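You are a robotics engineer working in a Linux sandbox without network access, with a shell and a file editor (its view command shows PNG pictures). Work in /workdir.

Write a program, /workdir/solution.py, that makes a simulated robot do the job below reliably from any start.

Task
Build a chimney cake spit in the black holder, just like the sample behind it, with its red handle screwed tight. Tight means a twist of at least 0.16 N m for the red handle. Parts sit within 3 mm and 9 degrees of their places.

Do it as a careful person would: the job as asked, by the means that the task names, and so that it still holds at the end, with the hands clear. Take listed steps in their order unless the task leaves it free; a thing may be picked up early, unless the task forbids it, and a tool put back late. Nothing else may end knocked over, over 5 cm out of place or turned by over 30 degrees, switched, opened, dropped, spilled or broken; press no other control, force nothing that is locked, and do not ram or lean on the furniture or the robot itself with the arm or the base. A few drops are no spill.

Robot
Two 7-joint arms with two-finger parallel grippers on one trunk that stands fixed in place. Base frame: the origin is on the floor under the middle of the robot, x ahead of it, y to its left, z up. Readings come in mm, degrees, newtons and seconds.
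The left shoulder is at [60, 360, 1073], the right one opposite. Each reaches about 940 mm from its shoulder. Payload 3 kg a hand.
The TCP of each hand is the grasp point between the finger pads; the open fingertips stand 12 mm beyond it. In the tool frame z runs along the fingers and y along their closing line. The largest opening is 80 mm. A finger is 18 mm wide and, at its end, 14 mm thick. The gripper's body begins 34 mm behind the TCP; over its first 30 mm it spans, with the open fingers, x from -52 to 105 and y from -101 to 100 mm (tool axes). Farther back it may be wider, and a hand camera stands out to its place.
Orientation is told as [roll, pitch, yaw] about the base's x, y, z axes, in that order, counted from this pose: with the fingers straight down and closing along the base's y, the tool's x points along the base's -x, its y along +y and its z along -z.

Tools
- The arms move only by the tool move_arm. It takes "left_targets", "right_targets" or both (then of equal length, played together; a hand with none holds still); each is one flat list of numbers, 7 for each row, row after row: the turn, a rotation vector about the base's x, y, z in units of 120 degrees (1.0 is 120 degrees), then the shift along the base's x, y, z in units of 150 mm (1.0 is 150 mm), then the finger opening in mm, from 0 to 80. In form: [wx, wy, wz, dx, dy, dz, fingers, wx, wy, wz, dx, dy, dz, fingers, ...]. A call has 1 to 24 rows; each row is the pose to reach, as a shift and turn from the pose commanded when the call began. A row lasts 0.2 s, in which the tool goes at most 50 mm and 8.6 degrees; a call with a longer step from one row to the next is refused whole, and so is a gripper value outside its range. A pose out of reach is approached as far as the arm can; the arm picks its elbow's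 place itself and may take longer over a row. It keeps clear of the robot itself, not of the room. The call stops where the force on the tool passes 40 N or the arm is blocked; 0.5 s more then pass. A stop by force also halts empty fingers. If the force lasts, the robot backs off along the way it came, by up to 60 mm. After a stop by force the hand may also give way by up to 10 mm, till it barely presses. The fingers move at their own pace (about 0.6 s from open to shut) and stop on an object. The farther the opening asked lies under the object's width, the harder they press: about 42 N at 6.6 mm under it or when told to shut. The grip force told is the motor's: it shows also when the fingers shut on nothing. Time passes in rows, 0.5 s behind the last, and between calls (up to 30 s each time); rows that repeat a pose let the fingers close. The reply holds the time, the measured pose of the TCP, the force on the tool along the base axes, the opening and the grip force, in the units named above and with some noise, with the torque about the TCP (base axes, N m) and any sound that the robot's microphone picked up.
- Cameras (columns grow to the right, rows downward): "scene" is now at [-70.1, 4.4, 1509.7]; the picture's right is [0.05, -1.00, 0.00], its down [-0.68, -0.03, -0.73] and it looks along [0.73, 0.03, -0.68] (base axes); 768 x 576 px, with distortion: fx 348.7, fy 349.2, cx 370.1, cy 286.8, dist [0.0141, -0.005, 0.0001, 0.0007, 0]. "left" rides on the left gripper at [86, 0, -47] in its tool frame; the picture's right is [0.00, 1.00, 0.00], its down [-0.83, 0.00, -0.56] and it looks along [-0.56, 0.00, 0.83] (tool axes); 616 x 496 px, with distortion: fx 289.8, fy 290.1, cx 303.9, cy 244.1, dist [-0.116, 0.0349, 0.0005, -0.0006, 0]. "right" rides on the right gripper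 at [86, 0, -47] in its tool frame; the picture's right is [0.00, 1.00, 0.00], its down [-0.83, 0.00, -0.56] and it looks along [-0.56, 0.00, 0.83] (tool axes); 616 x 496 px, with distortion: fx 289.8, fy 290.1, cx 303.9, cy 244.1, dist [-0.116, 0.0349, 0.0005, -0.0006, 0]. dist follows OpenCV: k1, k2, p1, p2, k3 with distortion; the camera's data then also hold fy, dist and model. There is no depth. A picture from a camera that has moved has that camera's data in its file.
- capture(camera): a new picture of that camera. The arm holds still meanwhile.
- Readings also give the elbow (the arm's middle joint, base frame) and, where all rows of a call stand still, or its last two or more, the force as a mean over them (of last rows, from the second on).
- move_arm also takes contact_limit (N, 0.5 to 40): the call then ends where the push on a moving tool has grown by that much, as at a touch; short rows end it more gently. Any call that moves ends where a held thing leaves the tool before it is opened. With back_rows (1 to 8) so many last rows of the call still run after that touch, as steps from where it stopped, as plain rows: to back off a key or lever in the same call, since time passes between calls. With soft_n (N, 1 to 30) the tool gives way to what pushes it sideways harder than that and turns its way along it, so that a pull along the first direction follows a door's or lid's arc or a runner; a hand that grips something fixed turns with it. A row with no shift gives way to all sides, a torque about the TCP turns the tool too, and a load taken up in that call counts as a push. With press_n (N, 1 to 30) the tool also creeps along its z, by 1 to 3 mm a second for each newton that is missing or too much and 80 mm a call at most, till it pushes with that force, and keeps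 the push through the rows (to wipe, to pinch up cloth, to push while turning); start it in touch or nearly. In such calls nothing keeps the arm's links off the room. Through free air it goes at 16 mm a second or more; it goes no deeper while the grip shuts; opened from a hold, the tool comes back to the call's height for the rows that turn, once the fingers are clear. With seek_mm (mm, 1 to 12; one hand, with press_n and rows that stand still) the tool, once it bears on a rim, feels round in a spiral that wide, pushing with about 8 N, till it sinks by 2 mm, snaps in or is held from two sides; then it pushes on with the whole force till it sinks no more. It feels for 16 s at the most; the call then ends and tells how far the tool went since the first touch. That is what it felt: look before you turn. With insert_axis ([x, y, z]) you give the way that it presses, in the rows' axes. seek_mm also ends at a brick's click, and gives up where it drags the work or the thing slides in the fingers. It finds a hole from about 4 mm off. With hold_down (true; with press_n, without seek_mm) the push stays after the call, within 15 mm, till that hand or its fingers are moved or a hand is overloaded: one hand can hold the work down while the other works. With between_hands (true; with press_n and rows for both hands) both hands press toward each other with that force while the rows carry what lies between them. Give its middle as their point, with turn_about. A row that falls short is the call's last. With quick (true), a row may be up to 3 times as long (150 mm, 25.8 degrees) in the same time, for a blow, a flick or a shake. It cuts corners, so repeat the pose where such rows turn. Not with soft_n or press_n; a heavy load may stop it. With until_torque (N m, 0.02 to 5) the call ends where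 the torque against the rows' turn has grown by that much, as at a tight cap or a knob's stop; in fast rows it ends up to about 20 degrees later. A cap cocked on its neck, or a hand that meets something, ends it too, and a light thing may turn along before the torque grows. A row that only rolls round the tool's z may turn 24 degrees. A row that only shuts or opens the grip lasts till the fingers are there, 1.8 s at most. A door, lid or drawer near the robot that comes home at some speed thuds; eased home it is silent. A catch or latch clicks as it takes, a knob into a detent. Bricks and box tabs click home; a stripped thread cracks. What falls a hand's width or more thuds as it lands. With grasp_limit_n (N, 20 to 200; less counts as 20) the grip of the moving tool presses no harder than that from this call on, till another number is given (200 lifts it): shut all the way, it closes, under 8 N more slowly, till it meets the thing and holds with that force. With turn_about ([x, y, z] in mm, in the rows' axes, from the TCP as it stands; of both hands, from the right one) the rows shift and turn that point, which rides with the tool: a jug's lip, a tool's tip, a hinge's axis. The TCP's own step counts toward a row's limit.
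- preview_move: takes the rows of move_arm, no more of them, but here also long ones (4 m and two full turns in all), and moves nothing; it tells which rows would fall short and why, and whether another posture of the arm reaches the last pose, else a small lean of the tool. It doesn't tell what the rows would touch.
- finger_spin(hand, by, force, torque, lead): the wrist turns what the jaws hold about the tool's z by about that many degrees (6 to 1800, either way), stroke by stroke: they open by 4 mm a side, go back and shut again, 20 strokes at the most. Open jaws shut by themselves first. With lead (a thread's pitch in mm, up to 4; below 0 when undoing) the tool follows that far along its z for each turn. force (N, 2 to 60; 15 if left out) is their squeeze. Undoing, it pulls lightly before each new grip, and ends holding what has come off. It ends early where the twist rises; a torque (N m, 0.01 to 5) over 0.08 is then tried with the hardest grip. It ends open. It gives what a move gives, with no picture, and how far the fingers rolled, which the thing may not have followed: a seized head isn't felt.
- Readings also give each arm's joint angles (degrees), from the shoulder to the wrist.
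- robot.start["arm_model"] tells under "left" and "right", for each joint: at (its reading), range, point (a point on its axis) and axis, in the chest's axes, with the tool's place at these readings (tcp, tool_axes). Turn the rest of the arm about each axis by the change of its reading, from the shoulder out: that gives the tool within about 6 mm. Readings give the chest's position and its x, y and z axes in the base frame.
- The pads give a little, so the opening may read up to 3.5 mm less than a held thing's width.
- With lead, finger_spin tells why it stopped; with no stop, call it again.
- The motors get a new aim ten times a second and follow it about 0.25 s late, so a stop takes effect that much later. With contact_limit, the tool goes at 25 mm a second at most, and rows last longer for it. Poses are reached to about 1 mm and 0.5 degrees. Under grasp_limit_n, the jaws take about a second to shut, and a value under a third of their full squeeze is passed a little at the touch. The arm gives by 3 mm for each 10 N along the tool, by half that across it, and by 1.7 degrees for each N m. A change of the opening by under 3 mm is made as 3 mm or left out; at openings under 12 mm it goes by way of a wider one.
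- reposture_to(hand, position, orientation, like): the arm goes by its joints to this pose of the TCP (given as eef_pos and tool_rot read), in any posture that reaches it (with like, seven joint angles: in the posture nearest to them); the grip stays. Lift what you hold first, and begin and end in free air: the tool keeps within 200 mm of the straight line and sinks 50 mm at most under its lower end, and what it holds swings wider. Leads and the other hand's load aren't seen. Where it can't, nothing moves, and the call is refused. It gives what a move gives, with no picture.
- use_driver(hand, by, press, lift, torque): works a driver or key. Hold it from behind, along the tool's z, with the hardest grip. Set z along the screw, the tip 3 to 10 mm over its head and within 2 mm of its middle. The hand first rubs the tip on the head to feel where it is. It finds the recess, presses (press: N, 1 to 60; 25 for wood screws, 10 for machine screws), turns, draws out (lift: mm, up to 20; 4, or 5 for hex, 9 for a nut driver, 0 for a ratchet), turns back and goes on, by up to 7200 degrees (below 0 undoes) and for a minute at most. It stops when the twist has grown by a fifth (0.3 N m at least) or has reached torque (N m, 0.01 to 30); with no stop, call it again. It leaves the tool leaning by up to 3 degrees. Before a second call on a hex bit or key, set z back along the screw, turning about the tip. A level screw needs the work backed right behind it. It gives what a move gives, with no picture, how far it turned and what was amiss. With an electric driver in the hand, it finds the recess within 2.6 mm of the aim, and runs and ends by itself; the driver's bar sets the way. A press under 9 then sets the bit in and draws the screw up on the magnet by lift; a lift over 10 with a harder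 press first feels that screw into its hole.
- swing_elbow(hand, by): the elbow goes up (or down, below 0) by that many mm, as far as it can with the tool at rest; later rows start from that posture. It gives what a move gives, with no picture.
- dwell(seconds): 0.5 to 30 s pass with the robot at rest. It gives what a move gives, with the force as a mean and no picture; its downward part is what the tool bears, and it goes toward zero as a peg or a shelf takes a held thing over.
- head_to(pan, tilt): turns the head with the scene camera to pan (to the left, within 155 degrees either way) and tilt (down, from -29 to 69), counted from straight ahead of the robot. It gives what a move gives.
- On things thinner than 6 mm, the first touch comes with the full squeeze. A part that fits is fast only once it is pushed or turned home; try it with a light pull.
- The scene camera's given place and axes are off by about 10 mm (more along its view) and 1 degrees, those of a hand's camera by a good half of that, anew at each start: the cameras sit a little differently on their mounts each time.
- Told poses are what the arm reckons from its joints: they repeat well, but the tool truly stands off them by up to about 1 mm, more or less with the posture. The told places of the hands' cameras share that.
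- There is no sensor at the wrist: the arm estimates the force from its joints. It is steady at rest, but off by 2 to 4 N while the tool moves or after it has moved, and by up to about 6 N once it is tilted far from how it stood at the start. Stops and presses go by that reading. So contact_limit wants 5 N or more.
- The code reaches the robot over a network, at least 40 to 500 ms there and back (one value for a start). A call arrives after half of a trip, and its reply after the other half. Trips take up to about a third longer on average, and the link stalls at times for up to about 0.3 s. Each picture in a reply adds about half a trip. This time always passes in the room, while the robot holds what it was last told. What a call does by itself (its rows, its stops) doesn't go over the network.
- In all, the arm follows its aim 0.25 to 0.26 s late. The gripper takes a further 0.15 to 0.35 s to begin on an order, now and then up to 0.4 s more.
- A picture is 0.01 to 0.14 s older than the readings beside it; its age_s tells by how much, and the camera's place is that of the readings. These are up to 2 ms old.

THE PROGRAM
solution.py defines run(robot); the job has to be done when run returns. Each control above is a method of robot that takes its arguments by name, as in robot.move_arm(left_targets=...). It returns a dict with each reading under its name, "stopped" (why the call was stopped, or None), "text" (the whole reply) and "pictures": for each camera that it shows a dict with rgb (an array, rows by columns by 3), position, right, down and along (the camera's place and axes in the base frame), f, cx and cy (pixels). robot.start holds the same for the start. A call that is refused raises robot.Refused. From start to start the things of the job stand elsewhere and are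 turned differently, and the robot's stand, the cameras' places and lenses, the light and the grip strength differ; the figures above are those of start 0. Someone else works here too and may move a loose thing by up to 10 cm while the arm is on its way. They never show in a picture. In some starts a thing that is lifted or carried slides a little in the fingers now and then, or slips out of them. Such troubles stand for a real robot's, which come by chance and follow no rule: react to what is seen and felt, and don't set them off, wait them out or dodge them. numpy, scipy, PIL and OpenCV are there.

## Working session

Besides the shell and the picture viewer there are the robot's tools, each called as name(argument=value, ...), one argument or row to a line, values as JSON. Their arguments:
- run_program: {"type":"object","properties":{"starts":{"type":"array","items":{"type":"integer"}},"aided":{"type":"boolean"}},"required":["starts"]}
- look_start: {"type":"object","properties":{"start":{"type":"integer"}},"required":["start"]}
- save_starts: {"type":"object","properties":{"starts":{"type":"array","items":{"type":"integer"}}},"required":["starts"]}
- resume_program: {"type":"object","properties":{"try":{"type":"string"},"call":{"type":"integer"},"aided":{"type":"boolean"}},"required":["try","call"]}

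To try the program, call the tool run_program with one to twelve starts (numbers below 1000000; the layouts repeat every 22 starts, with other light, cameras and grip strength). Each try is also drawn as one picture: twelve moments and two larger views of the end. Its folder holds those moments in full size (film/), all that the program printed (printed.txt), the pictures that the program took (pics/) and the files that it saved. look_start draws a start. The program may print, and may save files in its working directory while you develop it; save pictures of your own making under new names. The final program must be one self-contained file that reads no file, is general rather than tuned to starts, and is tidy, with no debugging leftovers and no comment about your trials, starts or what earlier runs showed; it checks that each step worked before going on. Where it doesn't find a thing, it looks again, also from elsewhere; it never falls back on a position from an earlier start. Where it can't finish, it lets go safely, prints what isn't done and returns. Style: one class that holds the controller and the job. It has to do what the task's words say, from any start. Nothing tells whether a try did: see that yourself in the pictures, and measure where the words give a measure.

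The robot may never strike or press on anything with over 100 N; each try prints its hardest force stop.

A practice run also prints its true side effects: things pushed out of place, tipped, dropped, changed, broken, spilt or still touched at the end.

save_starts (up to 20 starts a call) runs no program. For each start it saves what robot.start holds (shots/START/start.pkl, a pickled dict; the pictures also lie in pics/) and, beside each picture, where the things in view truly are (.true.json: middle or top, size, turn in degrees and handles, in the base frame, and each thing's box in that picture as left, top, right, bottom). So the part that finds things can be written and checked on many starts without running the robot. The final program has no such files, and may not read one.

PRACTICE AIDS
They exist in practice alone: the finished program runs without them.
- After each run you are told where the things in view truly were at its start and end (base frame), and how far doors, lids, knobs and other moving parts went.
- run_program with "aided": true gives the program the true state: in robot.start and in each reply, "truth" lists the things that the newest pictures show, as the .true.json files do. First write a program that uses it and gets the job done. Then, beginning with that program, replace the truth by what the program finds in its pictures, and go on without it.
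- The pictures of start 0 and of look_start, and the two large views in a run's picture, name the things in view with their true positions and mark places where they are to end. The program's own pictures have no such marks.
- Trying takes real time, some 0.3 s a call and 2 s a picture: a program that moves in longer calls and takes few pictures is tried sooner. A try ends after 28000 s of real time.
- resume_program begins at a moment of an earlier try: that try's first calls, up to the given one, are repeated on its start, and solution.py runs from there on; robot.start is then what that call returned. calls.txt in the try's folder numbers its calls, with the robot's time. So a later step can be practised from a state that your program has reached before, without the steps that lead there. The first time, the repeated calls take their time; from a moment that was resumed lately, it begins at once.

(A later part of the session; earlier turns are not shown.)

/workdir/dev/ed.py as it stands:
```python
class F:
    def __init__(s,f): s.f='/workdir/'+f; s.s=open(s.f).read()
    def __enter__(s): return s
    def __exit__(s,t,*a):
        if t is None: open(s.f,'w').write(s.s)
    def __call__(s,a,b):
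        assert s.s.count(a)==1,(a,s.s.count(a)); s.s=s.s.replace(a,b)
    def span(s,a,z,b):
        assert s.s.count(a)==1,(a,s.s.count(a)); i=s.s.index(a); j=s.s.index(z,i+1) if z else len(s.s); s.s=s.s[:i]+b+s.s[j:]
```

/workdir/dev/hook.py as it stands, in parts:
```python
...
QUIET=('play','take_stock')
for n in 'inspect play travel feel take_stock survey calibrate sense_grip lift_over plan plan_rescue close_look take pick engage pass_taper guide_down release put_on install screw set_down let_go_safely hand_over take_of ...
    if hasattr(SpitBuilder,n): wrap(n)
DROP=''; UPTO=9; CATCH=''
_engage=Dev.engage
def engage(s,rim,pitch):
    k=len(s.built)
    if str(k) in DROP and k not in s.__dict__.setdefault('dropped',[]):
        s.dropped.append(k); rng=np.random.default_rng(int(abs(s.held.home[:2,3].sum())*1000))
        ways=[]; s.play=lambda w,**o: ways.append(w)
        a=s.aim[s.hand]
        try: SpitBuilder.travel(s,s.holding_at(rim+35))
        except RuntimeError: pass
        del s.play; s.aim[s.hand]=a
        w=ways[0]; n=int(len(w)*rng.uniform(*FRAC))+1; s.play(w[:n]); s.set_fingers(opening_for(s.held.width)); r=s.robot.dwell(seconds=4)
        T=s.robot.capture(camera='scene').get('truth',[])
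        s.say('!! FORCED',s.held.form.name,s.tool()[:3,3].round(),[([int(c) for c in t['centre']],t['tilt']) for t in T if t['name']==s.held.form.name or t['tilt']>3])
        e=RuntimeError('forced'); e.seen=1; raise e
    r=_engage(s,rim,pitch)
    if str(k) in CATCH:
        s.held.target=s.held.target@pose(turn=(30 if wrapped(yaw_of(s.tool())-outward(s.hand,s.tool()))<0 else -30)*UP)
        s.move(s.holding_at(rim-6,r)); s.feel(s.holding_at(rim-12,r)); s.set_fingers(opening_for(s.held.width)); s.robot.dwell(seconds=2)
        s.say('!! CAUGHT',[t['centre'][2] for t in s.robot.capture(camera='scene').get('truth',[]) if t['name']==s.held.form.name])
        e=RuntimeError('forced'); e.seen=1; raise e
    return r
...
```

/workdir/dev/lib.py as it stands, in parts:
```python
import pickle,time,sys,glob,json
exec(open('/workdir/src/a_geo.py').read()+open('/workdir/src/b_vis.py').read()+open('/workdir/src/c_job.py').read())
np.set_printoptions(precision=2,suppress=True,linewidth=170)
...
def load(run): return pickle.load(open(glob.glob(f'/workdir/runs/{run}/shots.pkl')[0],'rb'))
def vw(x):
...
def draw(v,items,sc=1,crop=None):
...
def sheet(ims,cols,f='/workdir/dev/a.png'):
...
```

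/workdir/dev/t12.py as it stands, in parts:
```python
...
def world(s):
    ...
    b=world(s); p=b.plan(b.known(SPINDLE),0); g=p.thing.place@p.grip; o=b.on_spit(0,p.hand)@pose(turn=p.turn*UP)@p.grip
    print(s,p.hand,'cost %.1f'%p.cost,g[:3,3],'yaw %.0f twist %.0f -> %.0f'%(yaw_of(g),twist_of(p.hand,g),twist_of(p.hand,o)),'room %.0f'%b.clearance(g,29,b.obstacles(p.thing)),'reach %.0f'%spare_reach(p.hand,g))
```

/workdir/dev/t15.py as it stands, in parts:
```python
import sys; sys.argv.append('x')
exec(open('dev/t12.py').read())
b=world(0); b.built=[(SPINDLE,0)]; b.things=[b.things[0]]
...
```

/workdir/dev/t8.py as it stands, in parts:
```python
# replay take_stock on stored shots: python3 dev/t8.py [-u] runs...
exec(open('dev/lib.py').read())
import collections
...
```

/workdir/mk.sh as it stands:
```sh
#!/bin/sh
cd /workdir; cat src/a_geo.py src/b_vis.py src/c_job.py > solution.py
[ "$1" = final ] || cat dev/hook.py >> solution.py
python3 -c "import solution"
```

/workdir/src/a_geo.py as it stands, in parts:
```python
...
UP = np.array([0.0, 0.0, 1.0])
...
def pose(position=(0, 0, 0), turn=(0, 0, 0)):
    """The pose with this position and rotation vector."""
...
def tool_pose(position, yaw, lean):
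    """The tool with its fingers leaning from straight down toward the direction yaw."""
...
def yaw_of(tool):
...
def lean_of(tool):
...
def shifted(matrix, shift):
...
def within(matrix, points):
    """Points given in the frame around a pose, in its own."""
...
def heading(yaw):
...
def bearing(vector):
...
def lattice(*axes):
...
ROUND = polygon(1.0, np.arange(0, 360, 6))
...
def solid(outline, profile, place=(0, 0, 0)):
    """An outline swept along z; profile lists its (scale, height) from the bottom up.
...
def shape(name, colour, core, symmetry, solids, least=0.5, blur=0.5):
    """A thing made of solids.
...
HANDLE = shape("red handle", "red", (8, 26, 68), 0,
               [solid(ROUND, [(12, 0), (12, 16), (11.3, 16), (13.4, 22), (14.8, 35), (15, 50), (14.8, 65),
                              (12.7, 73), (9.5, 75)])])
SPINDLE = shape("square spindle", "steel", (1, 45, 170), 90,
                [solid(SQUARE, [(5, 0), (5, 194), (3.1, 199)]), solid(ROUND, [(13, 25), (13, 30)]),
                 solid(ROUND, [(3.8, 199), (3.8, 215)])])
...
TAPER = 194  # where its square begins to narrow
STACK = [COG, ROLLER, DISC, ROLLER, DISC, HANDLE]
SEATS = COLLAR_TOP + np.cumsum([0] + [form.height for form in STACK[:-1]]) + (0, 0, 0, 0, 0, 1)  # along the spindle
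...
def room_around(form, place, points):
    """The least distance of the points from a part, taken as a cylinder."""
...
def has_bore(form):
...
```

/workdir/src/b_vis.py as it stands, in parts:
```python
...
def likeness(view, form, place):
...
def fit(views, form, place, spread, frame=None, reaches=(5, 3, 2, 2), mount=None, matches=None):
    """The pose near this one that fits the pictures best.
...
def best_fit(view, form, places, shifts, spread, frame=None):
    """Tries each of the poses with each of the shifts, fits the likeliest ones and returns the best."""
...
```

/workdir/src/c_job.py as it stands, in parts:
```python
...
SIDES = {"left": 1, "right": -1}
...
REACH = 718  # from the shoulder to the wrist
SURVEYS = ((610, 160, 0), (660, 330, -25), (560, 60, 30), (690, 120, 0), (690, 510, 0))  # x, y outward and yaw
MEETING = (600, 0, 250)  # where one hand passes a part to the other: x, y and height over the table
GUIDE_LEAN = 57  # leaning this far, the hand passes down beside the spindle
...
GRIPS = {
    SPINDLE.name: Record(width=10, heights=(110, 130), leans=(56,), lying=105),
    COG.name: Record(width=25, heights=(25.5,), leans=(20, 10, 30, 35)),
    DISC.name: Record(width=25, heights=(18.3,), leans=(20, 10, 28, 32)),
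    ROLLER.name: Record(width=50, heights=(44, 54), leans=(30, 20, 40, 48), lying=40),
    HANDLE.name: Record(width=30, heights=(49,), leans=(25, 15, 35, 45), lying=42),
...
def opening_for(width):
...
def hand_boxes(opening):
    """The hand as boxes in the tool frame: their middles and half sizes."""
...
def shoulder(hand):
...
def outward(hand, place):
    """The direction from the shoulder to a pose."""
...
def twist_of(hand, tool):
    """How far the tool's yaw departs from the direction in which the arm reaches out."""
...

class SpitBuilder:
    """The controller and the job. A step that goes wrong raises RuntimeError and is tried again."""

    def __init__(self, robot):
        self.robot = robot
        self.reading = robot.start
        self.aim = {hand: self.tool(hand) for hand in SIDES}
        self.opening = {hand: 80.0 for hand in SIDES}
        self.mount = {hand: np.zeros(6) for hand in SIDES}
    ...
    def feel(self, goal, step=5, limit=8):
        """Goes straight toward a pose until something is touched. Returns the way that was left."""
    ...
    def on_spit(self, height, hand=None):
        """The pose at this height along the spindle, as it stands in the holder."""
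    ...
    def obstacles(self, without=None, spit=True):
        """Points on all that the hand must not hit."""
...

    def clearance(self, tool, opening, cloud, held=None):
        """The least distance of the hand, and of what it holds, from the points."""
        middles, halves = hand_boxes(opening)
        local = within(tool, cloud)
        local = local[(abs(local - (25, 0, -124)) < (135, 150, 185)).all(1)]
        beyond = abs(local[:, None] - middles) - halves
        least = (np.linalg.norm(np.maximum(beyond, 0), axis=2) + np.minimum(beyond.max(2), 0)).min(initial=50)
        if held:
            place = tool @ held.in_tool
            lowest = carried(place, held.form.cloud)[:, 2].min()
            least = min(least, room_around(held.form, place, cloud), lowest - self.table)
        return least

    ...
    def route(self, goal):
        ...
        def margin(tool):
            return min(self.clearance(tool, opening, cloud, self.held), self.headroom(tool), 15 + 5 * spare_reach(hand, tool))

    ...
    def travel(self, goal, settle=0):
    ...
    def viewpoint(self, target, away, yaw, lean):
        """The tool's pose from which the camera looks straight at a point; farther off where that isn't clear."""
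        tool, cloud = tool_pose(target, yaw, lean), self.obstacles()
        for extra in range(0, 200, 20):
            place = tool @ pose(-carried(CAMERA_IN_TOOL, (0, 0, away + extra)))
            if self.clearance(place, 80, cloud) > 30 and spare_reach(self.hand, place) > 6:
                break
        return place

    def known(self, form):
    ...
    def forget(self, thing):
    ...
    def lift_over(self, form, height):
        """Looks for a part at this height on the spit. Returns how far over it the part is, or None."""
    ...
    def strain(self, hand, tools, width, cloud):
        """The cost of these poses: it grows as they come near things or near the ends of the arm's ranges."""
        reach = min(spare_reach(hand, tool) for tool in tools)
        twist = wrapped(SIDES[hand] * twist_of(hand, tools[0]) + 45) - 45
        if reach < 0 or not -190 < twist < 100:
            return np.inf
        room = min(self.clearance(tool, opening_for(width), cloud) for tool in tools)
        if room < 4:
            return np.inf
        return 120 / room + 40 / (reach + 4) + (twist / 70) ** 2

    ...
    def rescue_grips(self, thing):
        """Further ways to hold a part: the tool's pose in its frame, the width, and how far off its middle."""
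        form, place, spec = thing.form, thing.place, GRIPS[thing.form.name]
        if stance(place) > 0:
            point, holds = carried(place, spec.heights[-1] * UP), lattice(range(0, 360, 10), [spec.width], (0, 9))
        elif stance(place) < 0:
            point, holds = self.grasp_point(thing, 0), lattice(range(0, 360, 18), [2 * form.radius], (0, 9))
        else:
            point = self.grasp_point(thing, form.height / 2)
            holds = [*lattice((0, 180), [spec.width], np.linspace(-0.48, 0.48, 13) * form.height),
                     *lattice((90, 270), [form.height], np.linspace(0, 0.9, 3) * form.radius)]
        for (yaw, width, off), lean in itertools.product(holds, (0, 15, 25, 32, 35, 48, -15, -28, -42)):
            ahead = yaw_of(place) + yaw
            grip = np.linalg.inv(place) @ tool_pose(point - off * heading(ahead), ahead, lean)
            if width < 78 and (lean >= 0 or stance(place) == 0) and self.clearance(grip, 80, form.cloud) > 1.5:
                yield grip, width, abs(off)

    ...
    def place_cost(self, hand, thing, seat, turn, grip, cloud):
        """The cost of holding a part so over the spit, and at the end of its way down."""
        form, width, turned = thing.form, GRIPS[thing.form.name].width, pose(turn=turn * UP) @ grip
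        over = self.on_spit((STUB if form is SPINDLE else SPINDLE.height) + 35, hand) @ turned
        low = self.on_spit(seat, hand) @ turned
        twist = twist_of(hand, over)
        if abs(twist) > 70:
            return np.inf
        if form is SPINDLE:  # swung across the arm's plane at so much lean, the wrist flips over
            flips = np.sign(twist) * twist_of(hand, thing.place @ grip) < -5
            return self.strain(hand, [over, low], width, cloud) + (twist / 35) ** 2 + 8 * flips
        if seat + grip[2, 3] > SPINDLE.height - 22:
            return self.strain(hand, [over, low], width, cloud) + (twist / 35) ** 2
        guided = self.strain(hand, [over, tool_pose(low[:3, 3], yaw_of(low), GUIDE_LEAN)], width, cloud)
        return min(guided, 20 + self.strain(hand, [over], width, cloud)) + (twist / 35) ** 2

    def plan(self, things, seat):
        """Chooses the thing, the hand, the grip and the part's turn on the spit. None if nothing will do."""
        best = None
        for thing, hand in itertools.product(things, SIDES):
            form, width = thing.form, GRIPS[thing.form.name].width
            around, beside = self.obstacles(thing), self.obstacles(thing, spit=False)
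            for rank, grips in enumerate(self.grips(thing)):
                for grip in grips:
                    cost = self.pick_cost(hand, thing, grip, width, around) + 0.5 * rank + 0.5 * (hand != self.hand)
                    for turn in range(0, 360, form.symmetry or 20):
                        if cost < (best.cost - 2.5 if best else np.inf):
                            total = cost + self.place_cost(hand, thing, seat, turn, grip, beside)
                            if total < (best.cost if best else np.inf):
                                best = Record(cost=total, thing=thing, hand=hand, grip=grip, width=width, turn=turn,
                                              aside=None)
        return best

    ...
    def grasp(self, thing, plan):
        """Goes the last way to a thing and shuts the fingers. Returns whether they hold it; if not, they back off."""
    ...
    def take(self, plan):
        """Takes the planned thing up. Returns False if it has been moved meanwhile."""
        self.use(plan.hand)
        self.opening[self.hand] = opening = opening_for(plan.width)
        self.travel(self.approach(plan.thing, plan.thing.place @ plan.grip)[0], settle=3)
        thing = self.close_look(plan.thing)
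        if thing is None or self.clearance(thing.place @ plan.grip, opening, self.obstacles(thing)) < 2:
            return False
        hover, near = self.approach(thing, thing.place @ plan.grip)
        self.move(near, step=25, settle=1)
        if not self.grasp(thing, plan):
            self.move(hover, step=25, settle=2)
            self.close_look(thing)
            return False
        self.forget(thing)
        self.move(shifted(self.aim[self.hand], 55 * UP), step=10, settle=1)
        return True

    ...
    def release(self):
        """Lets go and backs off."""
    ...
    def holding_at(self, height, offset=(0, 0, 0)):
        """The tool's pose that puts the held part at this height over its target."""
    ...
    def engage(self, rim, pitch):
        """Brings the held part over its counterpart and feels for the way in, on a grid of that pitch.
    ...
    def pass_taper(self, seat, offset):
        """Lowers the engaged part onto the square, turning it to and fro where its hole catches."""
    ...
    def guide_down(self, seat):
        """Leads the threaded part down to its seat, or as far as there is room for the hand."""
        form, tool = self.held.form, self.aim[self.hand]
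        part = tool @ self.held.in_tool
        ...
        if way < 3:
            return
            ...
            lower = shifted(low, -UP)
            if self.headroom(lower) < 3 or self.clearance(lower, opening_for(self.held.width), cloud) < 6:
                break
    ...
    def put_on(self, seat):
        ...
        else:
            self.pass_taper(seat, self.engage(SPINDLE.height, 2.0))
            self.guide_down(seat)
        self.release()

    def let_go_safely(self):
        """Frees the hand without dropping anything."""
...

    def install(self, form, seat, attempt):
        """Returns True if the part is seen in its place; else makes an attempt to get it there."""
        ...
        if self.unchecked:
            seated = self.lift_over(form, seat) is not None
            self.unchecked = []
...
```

View /workdir/dev/a.png

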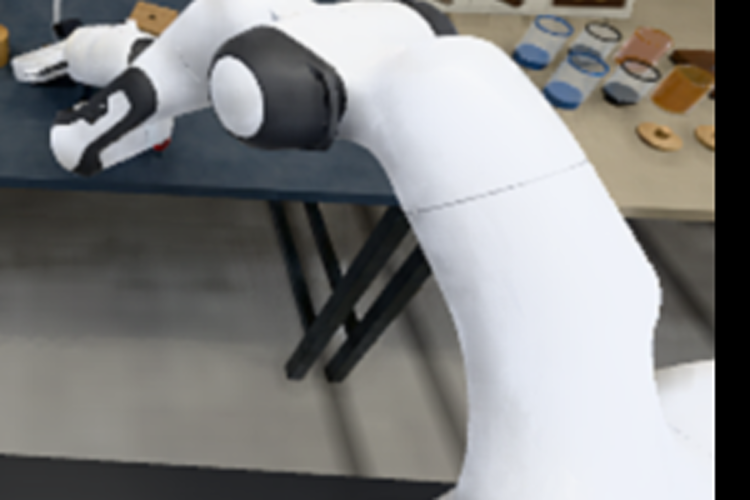

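```bash
cd /workdir && python3 - <<'E'
exec(open('dev/ed.py').read())
with F('src/c_job.py') as f:
    f('''class SpitBuilder:''','''def hand_room(tool, opening, points):
    """The least distance of the points from the hand."""
    middles, halves = hand_boxes(opening)
    local = within(tool, points)
    local = local[(abs(local - (25, 0, -124)) < (135, 150, 185)).all(1)]
    beyond = abs(local[:, None] - middles) - halves
    return (np.linalg.norm(np.maximum(beyond, 0), axis=2) + np.minimum(beyond.max(2), 0)).min(initial=50)


def wrist_room(hand, tool, points):
    """The same for the wrist: a drum beside the tool's axis, on about the side of the shoulder."""
    rooms = []
    for angle in (twist_of(hand, tool), bearing(within(tool, shoulder(hand)))):
        drum = tool @ pose(turn=angle * UP) @ pose((88, 60 * SIDES[hand], -207), (90 * SIDES[hand], 0, 0))
        rooms.append(room_around(WRIST, drum, points))
    return min(rooms)


class SpitBuilder:''')
    f('''SURVEYS = (''','''WRIST = Record(radius=51, height=190)
SURVEYS = (''')
    f.span('''    def clearance(self''','''        if held:''','''    def clearance(self, hand, tool, opening, cloud, held=None):
        """The least distance of the points from the hand, its wrist and what it holds."""
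        least = min(hand_room(tool, opening, cloud), wrist_room(hand, tool, cloud))
''')
    f('self.clearance(tool, opening, cloud, self.held)','self.clearance(hand, tool, opening, cloud, self.held)')
    f('self.clearance(place, 80, cloud)','self.clearance(self.hand, place, 80, cloud)')
    f('self.clearance(tool, opening_for(width), cloud)','self.clearance(hand, tool, opening_for(width), cloud)')
    f('self.clearance(grip, 80, form.cloud)','hand_room(grip, 80, form.cloud)')
    f('self.clearance(thing.place @ plan.grip, opening, self.obstacles(thing))','hand_room(thing.place @ plan.grip, opening, self.obstacles(thing))')
    f('self.clearance(lower, opening_for','self.clearance(self.hand, lower, opening_for')
    # last disc, stuck parts
    f('''        else:
            self.pass_taper(seat, self.engage(SPINDLE.height, 2.0))
''','''        elif seat > TAPER - 15:
            self.feel(self.holding_at(seat, self.engage(SPINDLE.height, 2.0)), step=3)
        else:
            self.pass_taper(seat, self.engage(SPINDLE.height, 2.0))
''')
    f('''    def let_go_safely(self):''','''    def unstick(self, form, seat, height):
        """Grips a part that has caught on the taper at that height, and leads it on to its seat."""
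        spec, place = GRIPS[form.name], self.on_spit(height)
        grip = tool_pose(spec.heights[0] * UP, outward(self.hand, place) - yaw_of(place), spec.leans[0])
        self.opening[self.hand] = opening_for(spec.width)
        self.travel(shifted(place @ grip, 50 * UP))
        if self.grasp(Record(form=form, place=place), Record(grip=grip, width=spec.width, turn=0, aside=None)):
            self.held.engaged = True
            self.pass_taper(seat, np.zeros(3))
            self.guide_down(seat)
            self.release()

    def let_go_safely(self):''')
    f('''    def install(self, form, seat, attempt):''','''    def is_seated(self, form, seat):
        """Looks whether a part is in its place. One that has caught on the way there is helped on."""
        for _ in range(3):
            lift = self.lift_over(form, seat)
            if not has_bore(form) or (lift is not None and lift < 4):
                return lift is not None
            lift = self.lift_over(form, TAPER)
            if lift is None:
                return False
            self.unstick(form, seat, TAPER + lift)
        raise RuntimeError(f"the {form.name} is stuck on the spindle")

    def install(self, form, seat, attempt):''')
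    f('seated = self.lift_over(form, seat) is not None','seated = self.is_seated(form, seat)')
with F('dev/hook.py') as f:
    f("'inspect play","'unstick inspect play")
with F('dev/t12.py') as f:
    f("b.clearance(g,","b.clearance(p.hand,g,")
E
cat > dev/t17.py <<'E'
import sys; sys.argv.append('x')
exec(open('dev/t12.py').read())
for s in range(22):
    b=world(s); out=[]; t0=time.time()
    for form,seat in [(SPINDLE,0),*zip(STACK,SEATS)]:
        p=b.plan(b.known(form),seat)
        if not p: out.append('NONE '+form.name); break
        b.hand=p.hand; b.forget(p.thing); low=b.on_spit(seat)@pose(turn=p.turn*UP)@p.grip; h=0
        if seat in (30,48):
            t=tool_pose(low[:3,3],yaw_of(low),57); c=b.obstacles(spit=False)
            h=max([k for k in range(0,120,2) if b.clearance(p.hand,shifted(t,k*UP),opening_for(p.width),c)<6]+[0])
        out.append('%s%.0f'%(p.hand[0],p.cost)+('^%d'%h if h else '')); b.built.append((form,seat))
    print(s,*out,'%.0fs'%(time.time()-t0))
E
python3 dev/t17.py
```

```text
0 r7 r11 l9 l6 l6 r11 r5 4s
1 r8 r13 l8 l6 l6 l6 r6 4s
2 r10 l12 l7 l6 l9 r10 r5 4s
3 r9 r11 l8 l6 l7 r7 r5 4s
4 r7 l15 l7 l6 l6 l7 r6 4s
5 r10 l11 l6 l6 l8 l6 r6 4s
6 r7 r12 l7 l6 l8 l8 r6 3s
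7 r12 r12 l7 l6 l6 r6 r7 4s
8 r7 r12 l7 l6 l5 r7 r6 4s
9 r9 l13 l6 l6 l7 r8 r6 4s
10 r11 r14 l7 l6 l6 r7 r5 3s
11 r11 l12 l7 l6 l15 l7 l6 3s
12 r8 r15 l7 l6 l6 r8 r6 2s
13 r9 r11 l7 l6 l6 l7 r6 3s
14 r8 r11 l6 l6 l6 r10 r5 3s
15 r7 r11 l7 l6 l6 l6 r6 4s
16 r9 l12 l8 l6 l6 l8 r7 5s
17 r10 l28^60 l6 l6 l6 l6 l6 4s
18 r8 r11 l7 l6 l6 r6 r5 4s
19 r7 l11 l7 l6 l9 l7 r7 4s
20 r7 l28 l7 l6 l5 l6 r6 3s
21 r17 l37^2 l6 l6 l6 l6 r6 4s
```

```bash
cd /workdir && python3 - <<'E'
exec(open('dev/ed.py').read())
with F('src/c_job.py') as f:
    f.span('''        if form is SPINDLE:  # swung''','''    def plan(self''','''        cost = (twist / 35) ** 2
        if form is SPINDLE and np.sign(twist) * twist_of(hand, thing.place @ grip) < -5:
            cost += 8  # swung across the arm's plane at so much lean, the wrist flips over
        if form is SPINDLE or seat > TAPER - 15:
            return cost + self.strain(hand, [over, low], width, cloud)
        guided = tool_pose(low[:3, 3], yaw_of(low), GUIDE_LEAN)
        return cost + min(self.strain(hand, [over, shifted(guided, short * UP)], width, cloud) + short / 2.5
                          for short in (0, 20, 40, 70))

''')
exec(open('dev/lib.py').read())
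ims=[]
for r in ('031_start46','031_start27','031_start48'):
    x=load(r); i=[k for k,s in enumerate(x) if s['held'] and s['held'][0]==HANDLE.name][0]; x=x[i]
    print(lean_of(x['tool']),likeness(vw(x),HANDLE,x['tool']@x['held'][1]))
    ims.append(draw(vw(x),[(HANDLE,x['tool']@x['held'][1])],2)[250:,430:790])
sheet(ims,3)
E
python3 dev/t17.py | grep "\^\|NONE\|^2[01]"
```

```text
25.300134867985644 0.4701781429472344
24.90003332692209 0.27202595547108555
25.300134867985644 0.4897033865789383
17 r10 l23^8 l6 l6 l6 l6 l6 3s
20 r7 l28 l7 l6 l5 l6 r6 2s
21 r17 l28^2 l6 l6 l6 l6 r6 3s
```

View /workdir/dev/a.png

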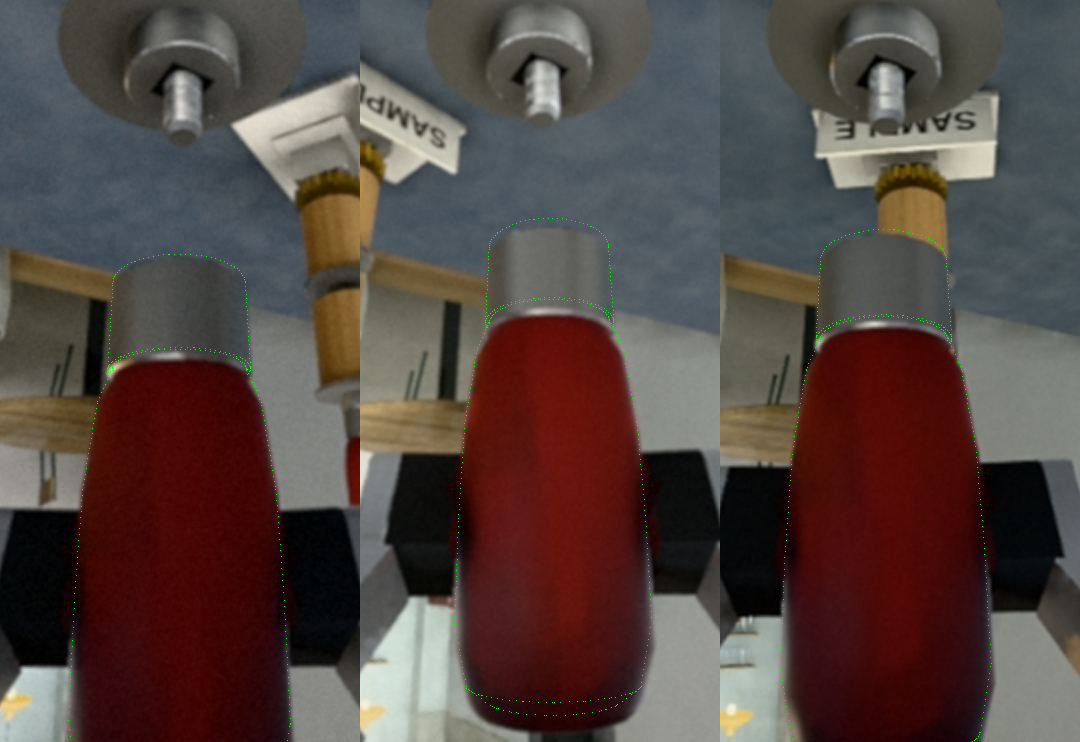

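```bash
cd /workdir && cat > dev/t18.py <<'E'
exec(open('dev/lib.py').read())
import os
X=[]
for run in sorted(os.listdir('runs')):
    if run<'026' or not os.path.exists(f'runs/{run}/shots.pkl'): continue
    X+=[(vw(x),x['tool'],x['held'][1]) for x in load(run) if x['held'] and x['held'][0]==HANDLE.name][:1]
print(len(X))
for prof in ([(12, 0), (12, 16), (11.3, 16), (13.4, 22), (14.8, 35), (15, 50), (14.8, 65),(12.7, 73), (9.5, 75)],
  [(12, 0), (12, 18), (11.3, 18), (13.4, 23), (14.8, 35), (15, 50), (14.8, 65),(12.7, 73), (9.5, 75)],
  [(12, 0), (12, 17.2), (11.2, 18), (13.4, 23), (14.8, 35), (15, 50), (14.8, 65),(12.7, 73), (9.5, 75)],
  [(12, 0), (12, 17.2), (11.2, 18), (13.4, 23), (14.6, 35), (15, 50), (14.8, 67),(12.7, 73.5), (9.5, 75)],
  [(12, 0), (12, 17.2), (11.2, 18), (13.2, 22), (15, 40), (15, 66),(12.7, 73), (9.5, 75)],
  ):
    form=shape("h","red",(8,26,68),0,[solid(ROUND,prof)]); R=[]
    for v,tool,it in X:
        e=tool@it; slides=lattice(range(-5,6),range(-6,7))@[np.cross(tool[:3,1],UP),UP]
        a=fit([v], form, e, (0.3, 0.3, 0.3, 0.3, 0, 0.3), tool, (4, 3, 2)); b=best_fit(v, form, [e], slides, (2, 0.3, 2, 0.3, 0, 0.3), tool)
        R.append((likeness(v,form,a),likeness(v,form,b)-likeness(v,form,a),b[2,3]-e[2,3],(b-e)[:3,3]@heading(yaw_of(tool))))
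    R=np.array(R); print(R.mean(0),R.std(0),R[:,1].max().round(2))
E
python3 dev/t18.py
```

```text
19
[ 0.59  0.05  1.67 -0.53] [0.04 0.04 0.61 1.11] 0.13
[ 0.62  0.03  0.67 -0.88] [0.03 0.04 0.54 0.9 ] 0.13
[ 0.62  0.03  0.98 -0.58] [0.04 0.04 0.45 0.92] 0.13
[ 0.61  0.05  0.84 -0.33] [0.05 0.05 0.43 0.83] 0.15
[ 0.66  0.03  0.83 -0.3 ] [0.05 0.04 0.4  0.78] 0.14
```

```bash
cd /workdir && python3 - <<'E'
exec(open('dev/ed.py').read())
with F('src/a_geo.py') as f:
    f.span('''               [solid(ROUND, [(12, 0), (12, 16)''','SPINDLE = shape("square','''               [solid(ROUND, [(12, 0), (12, 17.2), (11.2, 18), (13.2, 22), (15, 40), (15, 66), (12.7, 73), (9.5, 75)])])
''')
with F('dev/hook.py') as f:
    f('(30 if wrapped','(45 if wrapped'); f('else -30)','else -45)')
E
./mk.sh; sed -i "s/CATCH=''/CATCH='1245'/" solution.py
```

```text
(no output)
```

run_program(
  starts=[39,46],
  aided=true,
)

```text
start 39: the program ran to its end; ended at 590 s after 309 calls; force stops 0; side effects: none; picture: runs/032_start39/film.png
truly, at the start (base frame, mm): square spindle middle [927.0, -168.0, 852.0], turned -113.0 degrees; brass cog middle [733.0, 164.0, 749.0], turned -53.0 degrees; wooden roller middle [716.0, 75.0, 771.0], turned -89.0 degrees; guard disc middle [637.0, -35.0, 747.0], turned -25.0 degrees; wooden roller middle [849.0, 323.0, 771.0], turned -120.0 degrees; guard disc middle [611.0, 242.0, 747.0], turned -83.0 degrees; red handle middle [650.0, -166.0, 777.0], turned -110.0 degrees; spindle block middle [927.0, -168.0, 755.0], turned -113.0 degrees
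truly, at the end (base frame, mm): brass cog middle [769.0, -1.0, 788.0], turned -2.0 degrees; wooden roller middle [770.0, 0.0, 828.0], turned -92.0 degrees; guard disc middle [770.0, 0.0, 942.0], turned -93.0 degrees; wooden roller middle [770.0, 0.0, 904.0], turned 178.0 degrees; guard disc middle [770.0, 0.0, 866.0], turned -92.0 degrees; red handle middle [770.0, -1.0, 987.0], turned -92.0 degrees
165.5 CAUGHT [954.0]
245.5 let go high brass cog 17
279.2 CAUGHT [976.0, 771.0]
309.8 take failed guard disc [ 6.4 96.6 0.1] yaw -4 tilt 0/0
385.1 CAUGHT [828.0, 976.0]
433.3 CAUGHT [942.0, 866.0]
clock 590.0 feels 40

start 46: the program ran to its end; ended at 732 s after 387 calls; force stops 0; side effects: none; picture: runs/032_start46/film.png
truly, at the start (base frame, mm): square spindle middle [914.0, -185.0, 852.0], turned -113.0 degrees; brass cog middle [671.0, 90.0, 749.0], turned -62.0 degrees; wooden roller middle [809.0, 108.0, 771.0], turned -56.0 degrees; guard disc middle [721.0, -208.0, 747.0], turned -49.0 degrees; wooden roller middle [792.0, 209.0, 771.0], turned -85.0 degrees; guard disc middle [601.0, 205.0, 747.0], turned -98.0 degrees; red handle middle [603.0, -166.0, 777.0], turned -120.0 degrees; sample spit middle [952.0, 241.0, 886.0], turned -118.0 degrees; spindle block middle [914.0, -185.0, 755.0], turned -113.0 degrees
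truly, at the end (base frame, mm): square spindle middle [770.0, 0.0, 856.0], turned -90.0 degrees; brass cog middle [770.0, 0.0, 788.0], turned -90.0 degrees; wooden roller middle [770.0, 0.0, 904.0], turned 0.0 degrees; guard disc middle [770.0, 0.0, 942.0], turned -94.0 degrees; wooden roller middle [770.0, 0.0, 828.0], turned -87.0 degrees; guard disc middle [770.0, 0.0, 866.0], turned -90.0 degrees; red handle middle [770.0, 0.0, 987.0], turned -99.0 degrees
161.8 CAUGHT [954.0]
283.3 CAUGHT [771.0, 976.0]
375.0 CAUGHT [976.0, 828.0]
474.4 take failed guard disc [56.6 -8.2 0.1] yaw 3 tilt 0/0
510.6 CAUGHT [952.0, 866.0]
clock 731.8 feels 59
```

```bash
cd /workdir && ./mk.sh
```

```text
(no output)
```

run_program(
  starts=[49,50,51,52,53,54,55,56,57,58,59,60],
  aided=true,
)

```text
start 49: the program ran to its end; ended at 626 s after 283 calls; force stops 0; side effects: none; picture: runs/033_start49/film.png
truly, at the start (base frame, mm): square spindle middle [815.0, -220.0, 852.0], turned -76.0 degrees; brass cog middle [732.0, 130.0, 749.0], turned -78.0 degrees; wooden roller middle [844.0, 138.0, 771.0], turned -44.0 degrees; guard disc middle [614.0, -84.0, 747.0], turned -67.0 degrees; wooden roller middle [850.0, 280.0, 771.0], turned -117.0 degrees; guard disc middle [713.0, 259.0, 747.0], turned -108.0 degrees; red handle middle [717.0, -199.0, 777.0], turned -74.0 degrees; spindle block middle [815.0, -220.0, 755.0], turned -76.0 degrees
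truly, at the end (base frame, mm): square spindle middle [770.0, 0.0, 856.0], turned -1.0 degrees; brass cog middle [770.0, 0.0, 788.0], turned -94.0 degrees; wooden roller middle [770.0, 0.0, 904.0], turned -2.0 degrees; guard disc middle [770.0, 0.0, 942.0], turned -92.0 degrees; wooden roller middle [769.0, 1.0, 828.0], turned -92.0 degrees; guard disc middle [770.0, 0.0, 866.0], turned -93.0 degrees; red handle middle [770.0, 0.0, 987.0], turned -56.0 degrees
277.1 heard: thud
277.1 ERROR the held thing left the tool in install:guard disc put_on>engage>travel
clock 626.3 feels 33

start 50: the program ran to its end; ended at 590 s after 288 calls; force stops 0; side effects: none; picture: runs/033_start50/film.png
truly, at the start (base frame, mm): square spindle middle [809.0, -240.0, 852.0], turned -102.0 degrees; brass cog middle [684.0, 15.0, 749.0], turned -89.0 degrees; wooden roller middle [836.0, 159.0, 771.0], turned -60.0 degrees; guard disc middle [691.0, -194.0, 747.0], turned -29.0 degrees; wooden roller middle [743.0, 292.0, 771.0], turned -152.0 degrees; guard disc middle [620.0, 253.0, 747.0], turned -125.0 degrees; red handle middle [644.0, -305.0, 777.0], turned -103.0 degrees; sample spit middle [937.0, 70.0, 886.0], turned -88.0 degrees; spindle block middle [809.0, -240.0, 755.0], turned -102.0 degrees
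truly, at the end (base frame, mm): square spindle middle [770.0, 0.0, 856.0], turned -91.0 degrees; brass cog middle [770.0, 0.0, 788.0], turned -89.0 degrees; wooden roller middle [770.0, 0.0, 904.0], turned 89.0 degrees; guard disc middle [770.0, 0.0, 942.0], turned -3.0 degrees; wooden roller middle [769.0, 0.0, 828.0], turned -179.0 degrees; guard disc middle [770.0, 0.0, 866.0], turned 179.0 degrees; red handle middle [770.0, 0.0, 987.0], turned -89.0 degrees
90.9 slid 0.38 0.73 0.72 slide [46.1 0. 32.8] [ 0.1 -0. 0.1] squa at [ 809.2 -238.6 799.2] err [-0.9 1. 53.7] yaw -0 tilt 0/0 NOM [ -2.2 1.1 110.3] yaw 0 tilt 0/0
307.0 ERROR the held thing left the tool in install:wooden roller pick>take
314.9 fallen plan left cost 12.1 [748. 167.7 764.5] y174 l34 turn 0
clock 589.7 feels 40

start 51: the program ran to its end; ended at 490 s after 251 calls; force stops 0; side effects: none; picture: runs/033_start51/film.png
truly, at the start (base frame, mm): square spindle middle [824.0, -181.0, 852.0], turned -109.0 degrees; brass cog middle [641.0, 60.0, 749.0], turned -85.0 degrees; wooden roller middle [776.0, 126.0, 771.0], turned -71.0 degrees; guard disc middle [654.0, -89.0, 747.0], turned -29.0 degrees; wooden roller middle [883.0, 257.0, 771.0], turned -93.0 degrees; guard disc middle [705.0, 243.0, 747.0], turned -131.0 degrees; red handle middle [730.0, -183.0, 777.0], turned -92.0 degrees; spindle block middle [824.0, -181.0, 755.0], turned -109.0 degrees
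truly, at the end (base frame, mm): square spindle middle [770.0, 0.0, 856.0], turned -92.0 degrees; brass cog middle [770.0, 0.0, 788.0], turned -96.0 degrees; wooden roller middle [770.0, 0.0, 828.0], turned -93.0 degrees; guard disc middle [770.0, -1.0, 942.0], turned -5.0 degrees; wooden roller middle [771.0, -1.0, 904.0], turned -92.0 degrees; guard disc middle [770.0, -1.0, 866.0], turned 179.0 degrees; red handle middle [770.0, 0.0, 987.0], turned -57.0 degrees

clock 489.5 feels 32

start 52: the program ran to its end; ended at 523 s after 268 calls; force stops 0; side effects: none; picture: runs/033_start52/film.png
truly, at the start (base frame, mm): square spindle middle [898.0, -204.0, 852.0], turned -113.0 degrees; brass cog middle [658.0, 61.0, 749.0], turned -58.0 degrees; wooden roller middle [755.0, 131.0, 771.0], turned -104.0 degrees; guard disc middle [700.0, -182.0, 747.0], turned -65.0 degrees; wooden roller middle [760.0, 300.0, 771.0], turned -154.0 degrees; guard disc middle [613.0, 252.0, 747.0], turned -125.0 degrees; red handle middle [748.0, -309.0, 777.0], turned -121.0 degrees; spindle block middle [898.0, -204.0, 755.0], turned -113.0 degrees
truly, at the end (base frame, mm): square spindle middle [770.0, 0.0, 856.0], turned -91.0 degrees; brass cog middle [770.0, 0.0, 788.0], turned -3.0 degrees; wooden roller middle [770.0, 0.0, 828.0], turned -93.0 degrees; guard disc middle [770.0, 0.0, 942.0], turned -5.0 degrees; wooden roller middle [770.0, -1.0, 904.0], turned 179.0 degrees; guard disc middle [770.0, -1.0, 866.0], turned 179.0 degrees; red handle middle [770.0, 0.0, 987.0], turned -105.0 degrees

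clock 523.0 feels 32

start 53: the program ran to its end; ended at 617 s after 268 calls; force stops 0; side effects: none; picture: runs/033_start53/film.png
truly, at the start (base frame, mm): square spindle middle [871.0, -186.0, 852.0], turned -54.0 degrees; brass cog middle [710.0, 116.0, 749.0], turned -52.0 degrees; wooden roller middle [830.0, 154.0, 771.0], turned -59.0 degrees; guard disc middle [723.0, -177.0, 747.0], turned -78.0 degrees; wooden roller middle [750.0, 297.0, 771.0], turned -84.0 degrees; guard disc middle [699.0, 215.0, 747.0], turned -85.0 degrees; red handle middle [739.0, -263.0, 777.0], turned -89.0 degrees; spindle block middle [871.0, -186.0, 755.0], turned -54.0 degrees
truly, at the end (base frame, mm): square spindle middle [770.0, 0.0, 856.0], turned 0.0 degrees; brass cog middle [770.0, -1.0, 788.0], turned -90.0 degrees; wooden roller middle [770.0, -1.0, 904.0], turned -91.0 degrees; guard disc middle [770.0, 0.0, 942.0], turned 3.0 degrees; wooden roller middle [770.0, 0.0, 828.0], turned -90.0 degrees; guard disc middle [770.0, -1.0, 866.0], turned -90.0 degrees; red handle middle [770.0, 0.0, 987.0], turned -64.0 degrees

clock 616.7 feels 33

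start 54: the program ran to its end; ended at 596 s after 287 calls; force stops 0; side effects: none; picture: runs/033_start54/film.png
truly, at the start (base frame, mm): square spindle middle [933.0, -106.0, 852.0], turned -95.0 degrees; brass cog middle [622.0, 127.0, 749.0], turned -85.0 degrees; wooden roller middle [709.0, 66.0, 771.0], turned -77.0 degrees; guard disc middle [708.0, -171.0, 747.0], turned -54.0 degrees; wooden roller middle [773.0, 324.0, 771.0], turned -136.0 degrees; guard disc middle [626.0, 228.0, 747.0], turned -74.0 degrees; red handle middle [662.0, -313.0, 777.0], turned -88.0 degrees; spindle block middle [933.0, -106.0, 755.0], turned -95.0 degrees
truly, at the end (base frame, mm): square spindle middle [770.0, 0.0, 856.0], turned -91.0 degrees; brass cog middle [770.0, 0.0, 788.0], turned -3.0 degrees; wooden roller middle [770.0, -1.0, 828.0], turned -91.0 degrees; guard disc middle [770.0, 0.0, 942.0], turned -4.0 degrees; wooden roller middle [770.0, 0.0, 904.0], turned 179.0 degrees; guard disc middle [770.0, -1.0, 866.0], turned -91.0 degrees; red handle middle [770.0, 0.0, 987.0], turned -74.0 degrees

clock 596.4 feels 32

start 55: the program ran to its end; ended at 503 s after 265 calls; force stops 0; side effects: none; picture: runs/033_start55/film.png
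truly, at the start (base frame, mm): square spindle middle [807.0, -161.0, 852.0], turned -77.0 degrees; brass cog middle [647.0, 171.0, 749.0], turned -99.0 degrees; wooden roller middle [822.0, 186.0, 771.0], turned -85.0 degrees; guard disc middle [648.0, -33.0, 747.0], turned -28.0 degrees; wooden roller middle [943.0, 232.0, 771.0], turned -105.0 degrees; guard disc middle [723.0, 221.0, 747.0], turned -92.0 degrees; red handle middle [611.0, -165.0, 777.0], turned -63.0 degrees; spindle block middle [807.0, -161.0, 755.0], turned -77.0 degrees
truly, at the end (base frame, mm): brass cog middle [770.0, 0.0, 788.0], turned 176.0 degrees; wooden roller middle [770.0, 0.0, 828.0], turned -93.0 degrees; guard disc middle [770.0, 0.0, 942.0], turned -4.0 degrees; wooden roller middle [770.0, 0.0, 904.0], turned -93.0 degrees; guard disc middle [770.0, 0.0, 866.0], turned -94.0 degrees; red handle middle [770.0, 0.0, 987.0], turned -44.0 degrees

clock 503.0 feels 33

start 56: the program ran to its end; ended at 752 s after 330 calls; force stops 0; side effects: none; picture: runs/033_start56/film.png
truly, at the start (base frame, mm): square spindle middle [916.0, -135.0, 852.0], turned -92.0 degrees; brass cog middle [701.0, 180.0, 749.0], turned -83.0 degrees; wooden roller middle [822.0, 164.0, 771.0], turned -98.0 degrees; guard disc middle [787.0, -141.0, 747.0], turned -65.0 degrees; wooden roller middle [769.0, 277.0, 771.0], turned -90.0 degrees; guard disc middle [694.0, 257.0, 747.0], turned -84.0 degrees; red handle middle [724.0, -303.0, 777.0], turned -84.0 degrees; spindle block middle [916.0, -135.0, 755.0], turned -92.0 degrees
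truly, at the end (base frame, mm): square spindle middle [770.0, -1.0, 856.0], turned -92.0 degrees; brass cog middle [770.0, 0.0, 788.0], turned 176.0 degrees; wooden roller middle [770.0, 0.0, 828.0], turned -95.0 degrees; guard disc middle [770.0, 0.0, 942.0], turned -88.0 degrees; wooden roller middle [770.0, -1.0, 904.0], turned 178.0 degrees; guard disc middle [770.0, -1.0, 866.0], turned -92.0 degrees; red handle middle [770.0, -1.0, 987.0], turned -54.0 degrees
214.4 heard: thud
214.4 ERROR the held thing left the tool in install:wooden roller put_on>engage>travel
266.0 slid 0.20 0.63 0.63 slide [ 9.5 0. 22.9] [-0. -0. -0.1] wood at [769.4 0.9 999.5] err [-0.5 0.9 26.5] yaw 1 tilt 0/0 NOM [ 0.6 0.4 51.3] yaw 1 tilt 0/0
289.7 let go high wooden roller 14
316.1 ERROR the held thing left the tool in install:guard disc pick>take
376.2 fallen plan_rescue left cost 9.9 [738.5 126.6 764.9] y-107 l0 turn 0
402.5 fallen plan left cost 6.4 [628.6 182.3 764.9] y-17 l34 turn 0
404.9 take failed wooden roller [ 1. -0. -0.1] yaw -0 tilt 90/90
...
456.8 ERROR the wooden roller could not be taken up in install:wooden roller pick
466.9 fallen plan left cost 20.2 [664.3 308. 764.9] y-107 l34 turn 0
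clock 751.8 feels 39

start 57: the program ran to its end; ended at 533 s after 231 calls; force stops 0; side effects: spit roller on the floor; picture: runs/033_start57/film.png
truly, at the start (base frame, mm): square spindle middle [869.0, -150.0, 852.0], turned -79.0 degrees; brass cog middle [608.0, 70.0, 749.0], turned -71.0 degrees; wooden roller middle [806.0, 168.0, 771.0], turned -93.0 degrees; guard disc middle [670.0, -162.0, 747.0], turned -50.0 degrees; wooden roller middle [713.0, 282.0, 771.0], turned -100.0 degrees; guard disc middle [685.0, 195.0, 747.0], turned -66.0 degrees; red handle middle [695.0, -249.0, 777.0], turned -130.0 degrees
truly, at the end (base frame, mm): square spindle middle [770.0, 0.0, 856.0], turned -88.0 degrees; brass cog middle [770.0, 0.0, 788.0], turned -88.0 degrees; wooden roller middle [770.0, 0.0, 828.0], turned -88.0 degrees; guard disc middle [670.0, -162.0, 747.0], turned -50.0 degrees; wooden roller middle [352.0, -638.0, 25.0], turned -55.0 degrees; guard disc middle [770.0, -1.0, 866.0], turned -88.0 degrees; red handle middle [695.0, -249.0, 777.0], turned -130.0 degrees; sample spit middle [966.0, 0.0, 886.0], turned -120.0 degrees
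208.3 heard: thud
208.3 ERROR the held thing left the tool in install:wooden roller put_on>engage>travel
209.9 heard: thud, thud
255.3 ERROR the held thing left the tool in install:wooden roller put_on>engage>travel
356.4 slid 0.10 0.66 0.67 slide [ 1.8 -0. 4.2] [-0. 0. -0.] guar at [769.3 0.2 997.9] err [-0.7 0.2 4.9] yaw -2 tilt 0/0 NOM [-0.4 0. 9.5] yaw -2 tilt 0/0
399.8 fallen plan_rescue right cost 17.8 [ 836.7 -145.6 794.8] y11 l32 turn 0
406.2 take failed wooden roller [ 66.7 -145.6 -33.2] yaw 9 tilt 90/0
411.4 fallen plan_rescue right cost 17.9 [ 836.6 -145.9 794.8] y10 l15 turn 0
...
525.1 ERROR no wooden roller is to be seen within reach in install:wooden roller pick
532.5 GAVE UP [('woode', [352.0, -638.0, 25.0], 90)]
clock 532.5 feels 22

start 58: the program ran to its end; ended at 535 s after 273 calls; force stops 0; side effects: none; picture: runs/033_start58/film.png
truly, at the start (base frame, mm): square spindle middle [835.0, -232.0, 852.0], turned -98.0 degrees; brass cog middle [602.0, 104.0, 749.0], turned -64.0 degrees; wooden roller middle [739.0, 190.0, 771.0], turned -67.0 degrees; guard disc middle [711.0, -207.0, 747.0], turned -47.0 degrees; wooden roller middle [837.0, 299.0, 771.0], turned -106.0 degrees; guard disc middle [654.0, 264.0, 747.0], turned -113.0 degrees; red handle middle [681.0, -292.0, 777.0], turned -109.0 degrees; spindle block middle [835.0, -232.0, 755.0], turned -98.0 degrees
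truly, at the end (base frame, mm): square spindle middle [770.0, 0.0, 856.0], turned -89.0 degrees; brass cog middle [770.0, 0.0, 788.0], turned -90.0 degrees; wooden roller middle [770.0, 0.0, 904.0], turned -89.0 degrees; guard disc middle [770.0, 0.0, 942.0], turned -2.0 degrees; wooden roller middle [770.0, 0.0, 828.0], turned -91.0 degrees; guard disc middle [770.0, 0.0, 866.0], turned -89.0 degrees; red handle middle [770.0, 0.0, 987.0], turned -90.0 degrees
207.9 take failed wooden roller [72.3 13.2 -0.6] yaw -1 tilt 0/0
clock 535.4 feels 33

start 59: the program ran to its end; ended at 547 s after 281 calls; force stops 0; side effects: none; picture: runs/033_start59/film.png
truly, at the start (base frame, mm): square spindle middle [826.0, -132.0, 852.0], turned -108.0 degrees; brass cog middle [615.0, 82.0, 749.0], turned -39.0 degrees; wooden roller middle [733.0, 105.0, 771.0], turned -61.0 degrees; guard disc middle [628.0, -112.0, 747.0], turned -88.0 degrees; wooden roller middle [884.0, 281.0, 771.0], turned -122.0 degrees; guard disc middle [720.0, 222.0, 747.0], turned -66.0 degrees; red handle middle [690.0, -187.0, 777.0], turned -102.0 degrees; spindle block middle [826.0, -132.0, 755.0], turned -108.0 degrees
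truly, at the end (base frame, mm): square spindle middle [770.0, -1.0, 856.0], turned -91.0 degrees; brass cog middle [770.0, 0.0, 788.0], turned 0.0 degrees; wooden roller middle [769.0, -1.0, 828.0], turned -90.0 degrees; guard disc middle [770.0, -1.0, 942.0], turned -88.0 degrees; wooden roller middle [770.0, -1.0, 904.0], turned 177.0 degrees; guard disc middle [770.0, -1.0, 866.0], turned -91.0 degrees; red handle middle [770.0, -1.0, 987.0], turned -84.0 degrees

clock 547.1 feels 32

start 60: the program ran to its end; ended at 464 s after 215 calls; force stops 0; side effects: none; picture: runs/033_start60/film.png
truly, at the start (base frame, mm): square spindle middle [811.0, -175.0, 852.0], turned -62.0 degrees; brass cog middle [626.0, 87.0, 749.0], turned -36.0 degrees; wooden roller middle [777.0, 132.0, 771.0], turned -90.0 degrees; guard disc middle [690.0, -54.0, 747.0], turned -65.0 degrees; wooden roller middle [849.0, 170.0, 771.0], turned -103.0 degrees; guard disc middle [714.0, 227.0, 747.0], turned -81.0 degrees; red handle middle [826.0, -296.0, 777.0], turned -92.0 degrees; spindle block middle [811.0, -175.0, 755.0], turned -62.0 degrees
truly, at the end (base frame, mm): square spindle middle [770.0, 0.0, 856.0], turned 2.0 degrees; brass cog middle [771.0, 0.0, 788.0], turned 2.0 degrees; wooden roller middle [770.0, 0.0, 828.0], turned -88.0 degrees; guard disc middle [690.0, -54.0, 747.0], turned -65.0 degrees; wooden roller middle [963.0, -5.0, 765.0], turned 152.0 degrees; guard disc middle [771.0, -1.0, 866.0], turned -88.0 degrees; red handle middle [826.0, -296.0, 777.0], turned -92.0 degrees
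247.0 slid 0.17 0.61 0.61 slide [1.8 0. 2.2] [-0. 0. -0.] guar at [ 769.8 -0.5 1000.1] err [-1.2 -0.5 5.1] yaw -2 tilt 0/1 NOM [-0.4 -1. 7.7] yaw -2 tilt 0/1
285.8 ERROR the held thing left the tool in install:wooden roller put_on>engage>travel
358.4 fallen plan_rescue right cost 10.4 [ 787.2 -154.8 795.5] y28 l15 turn 0
365.5 take failed wooden roller [ 17.2 -154.8 -32.5] yaw 26 tilt 90/0
455.1 ERROR no wooden roller is to be seen within reach in install:wooden roller pick
464.1 GAVE UP [('woode', [963.0, -5.0, 765.0], 90)]
clock 464.1 feels 21
```

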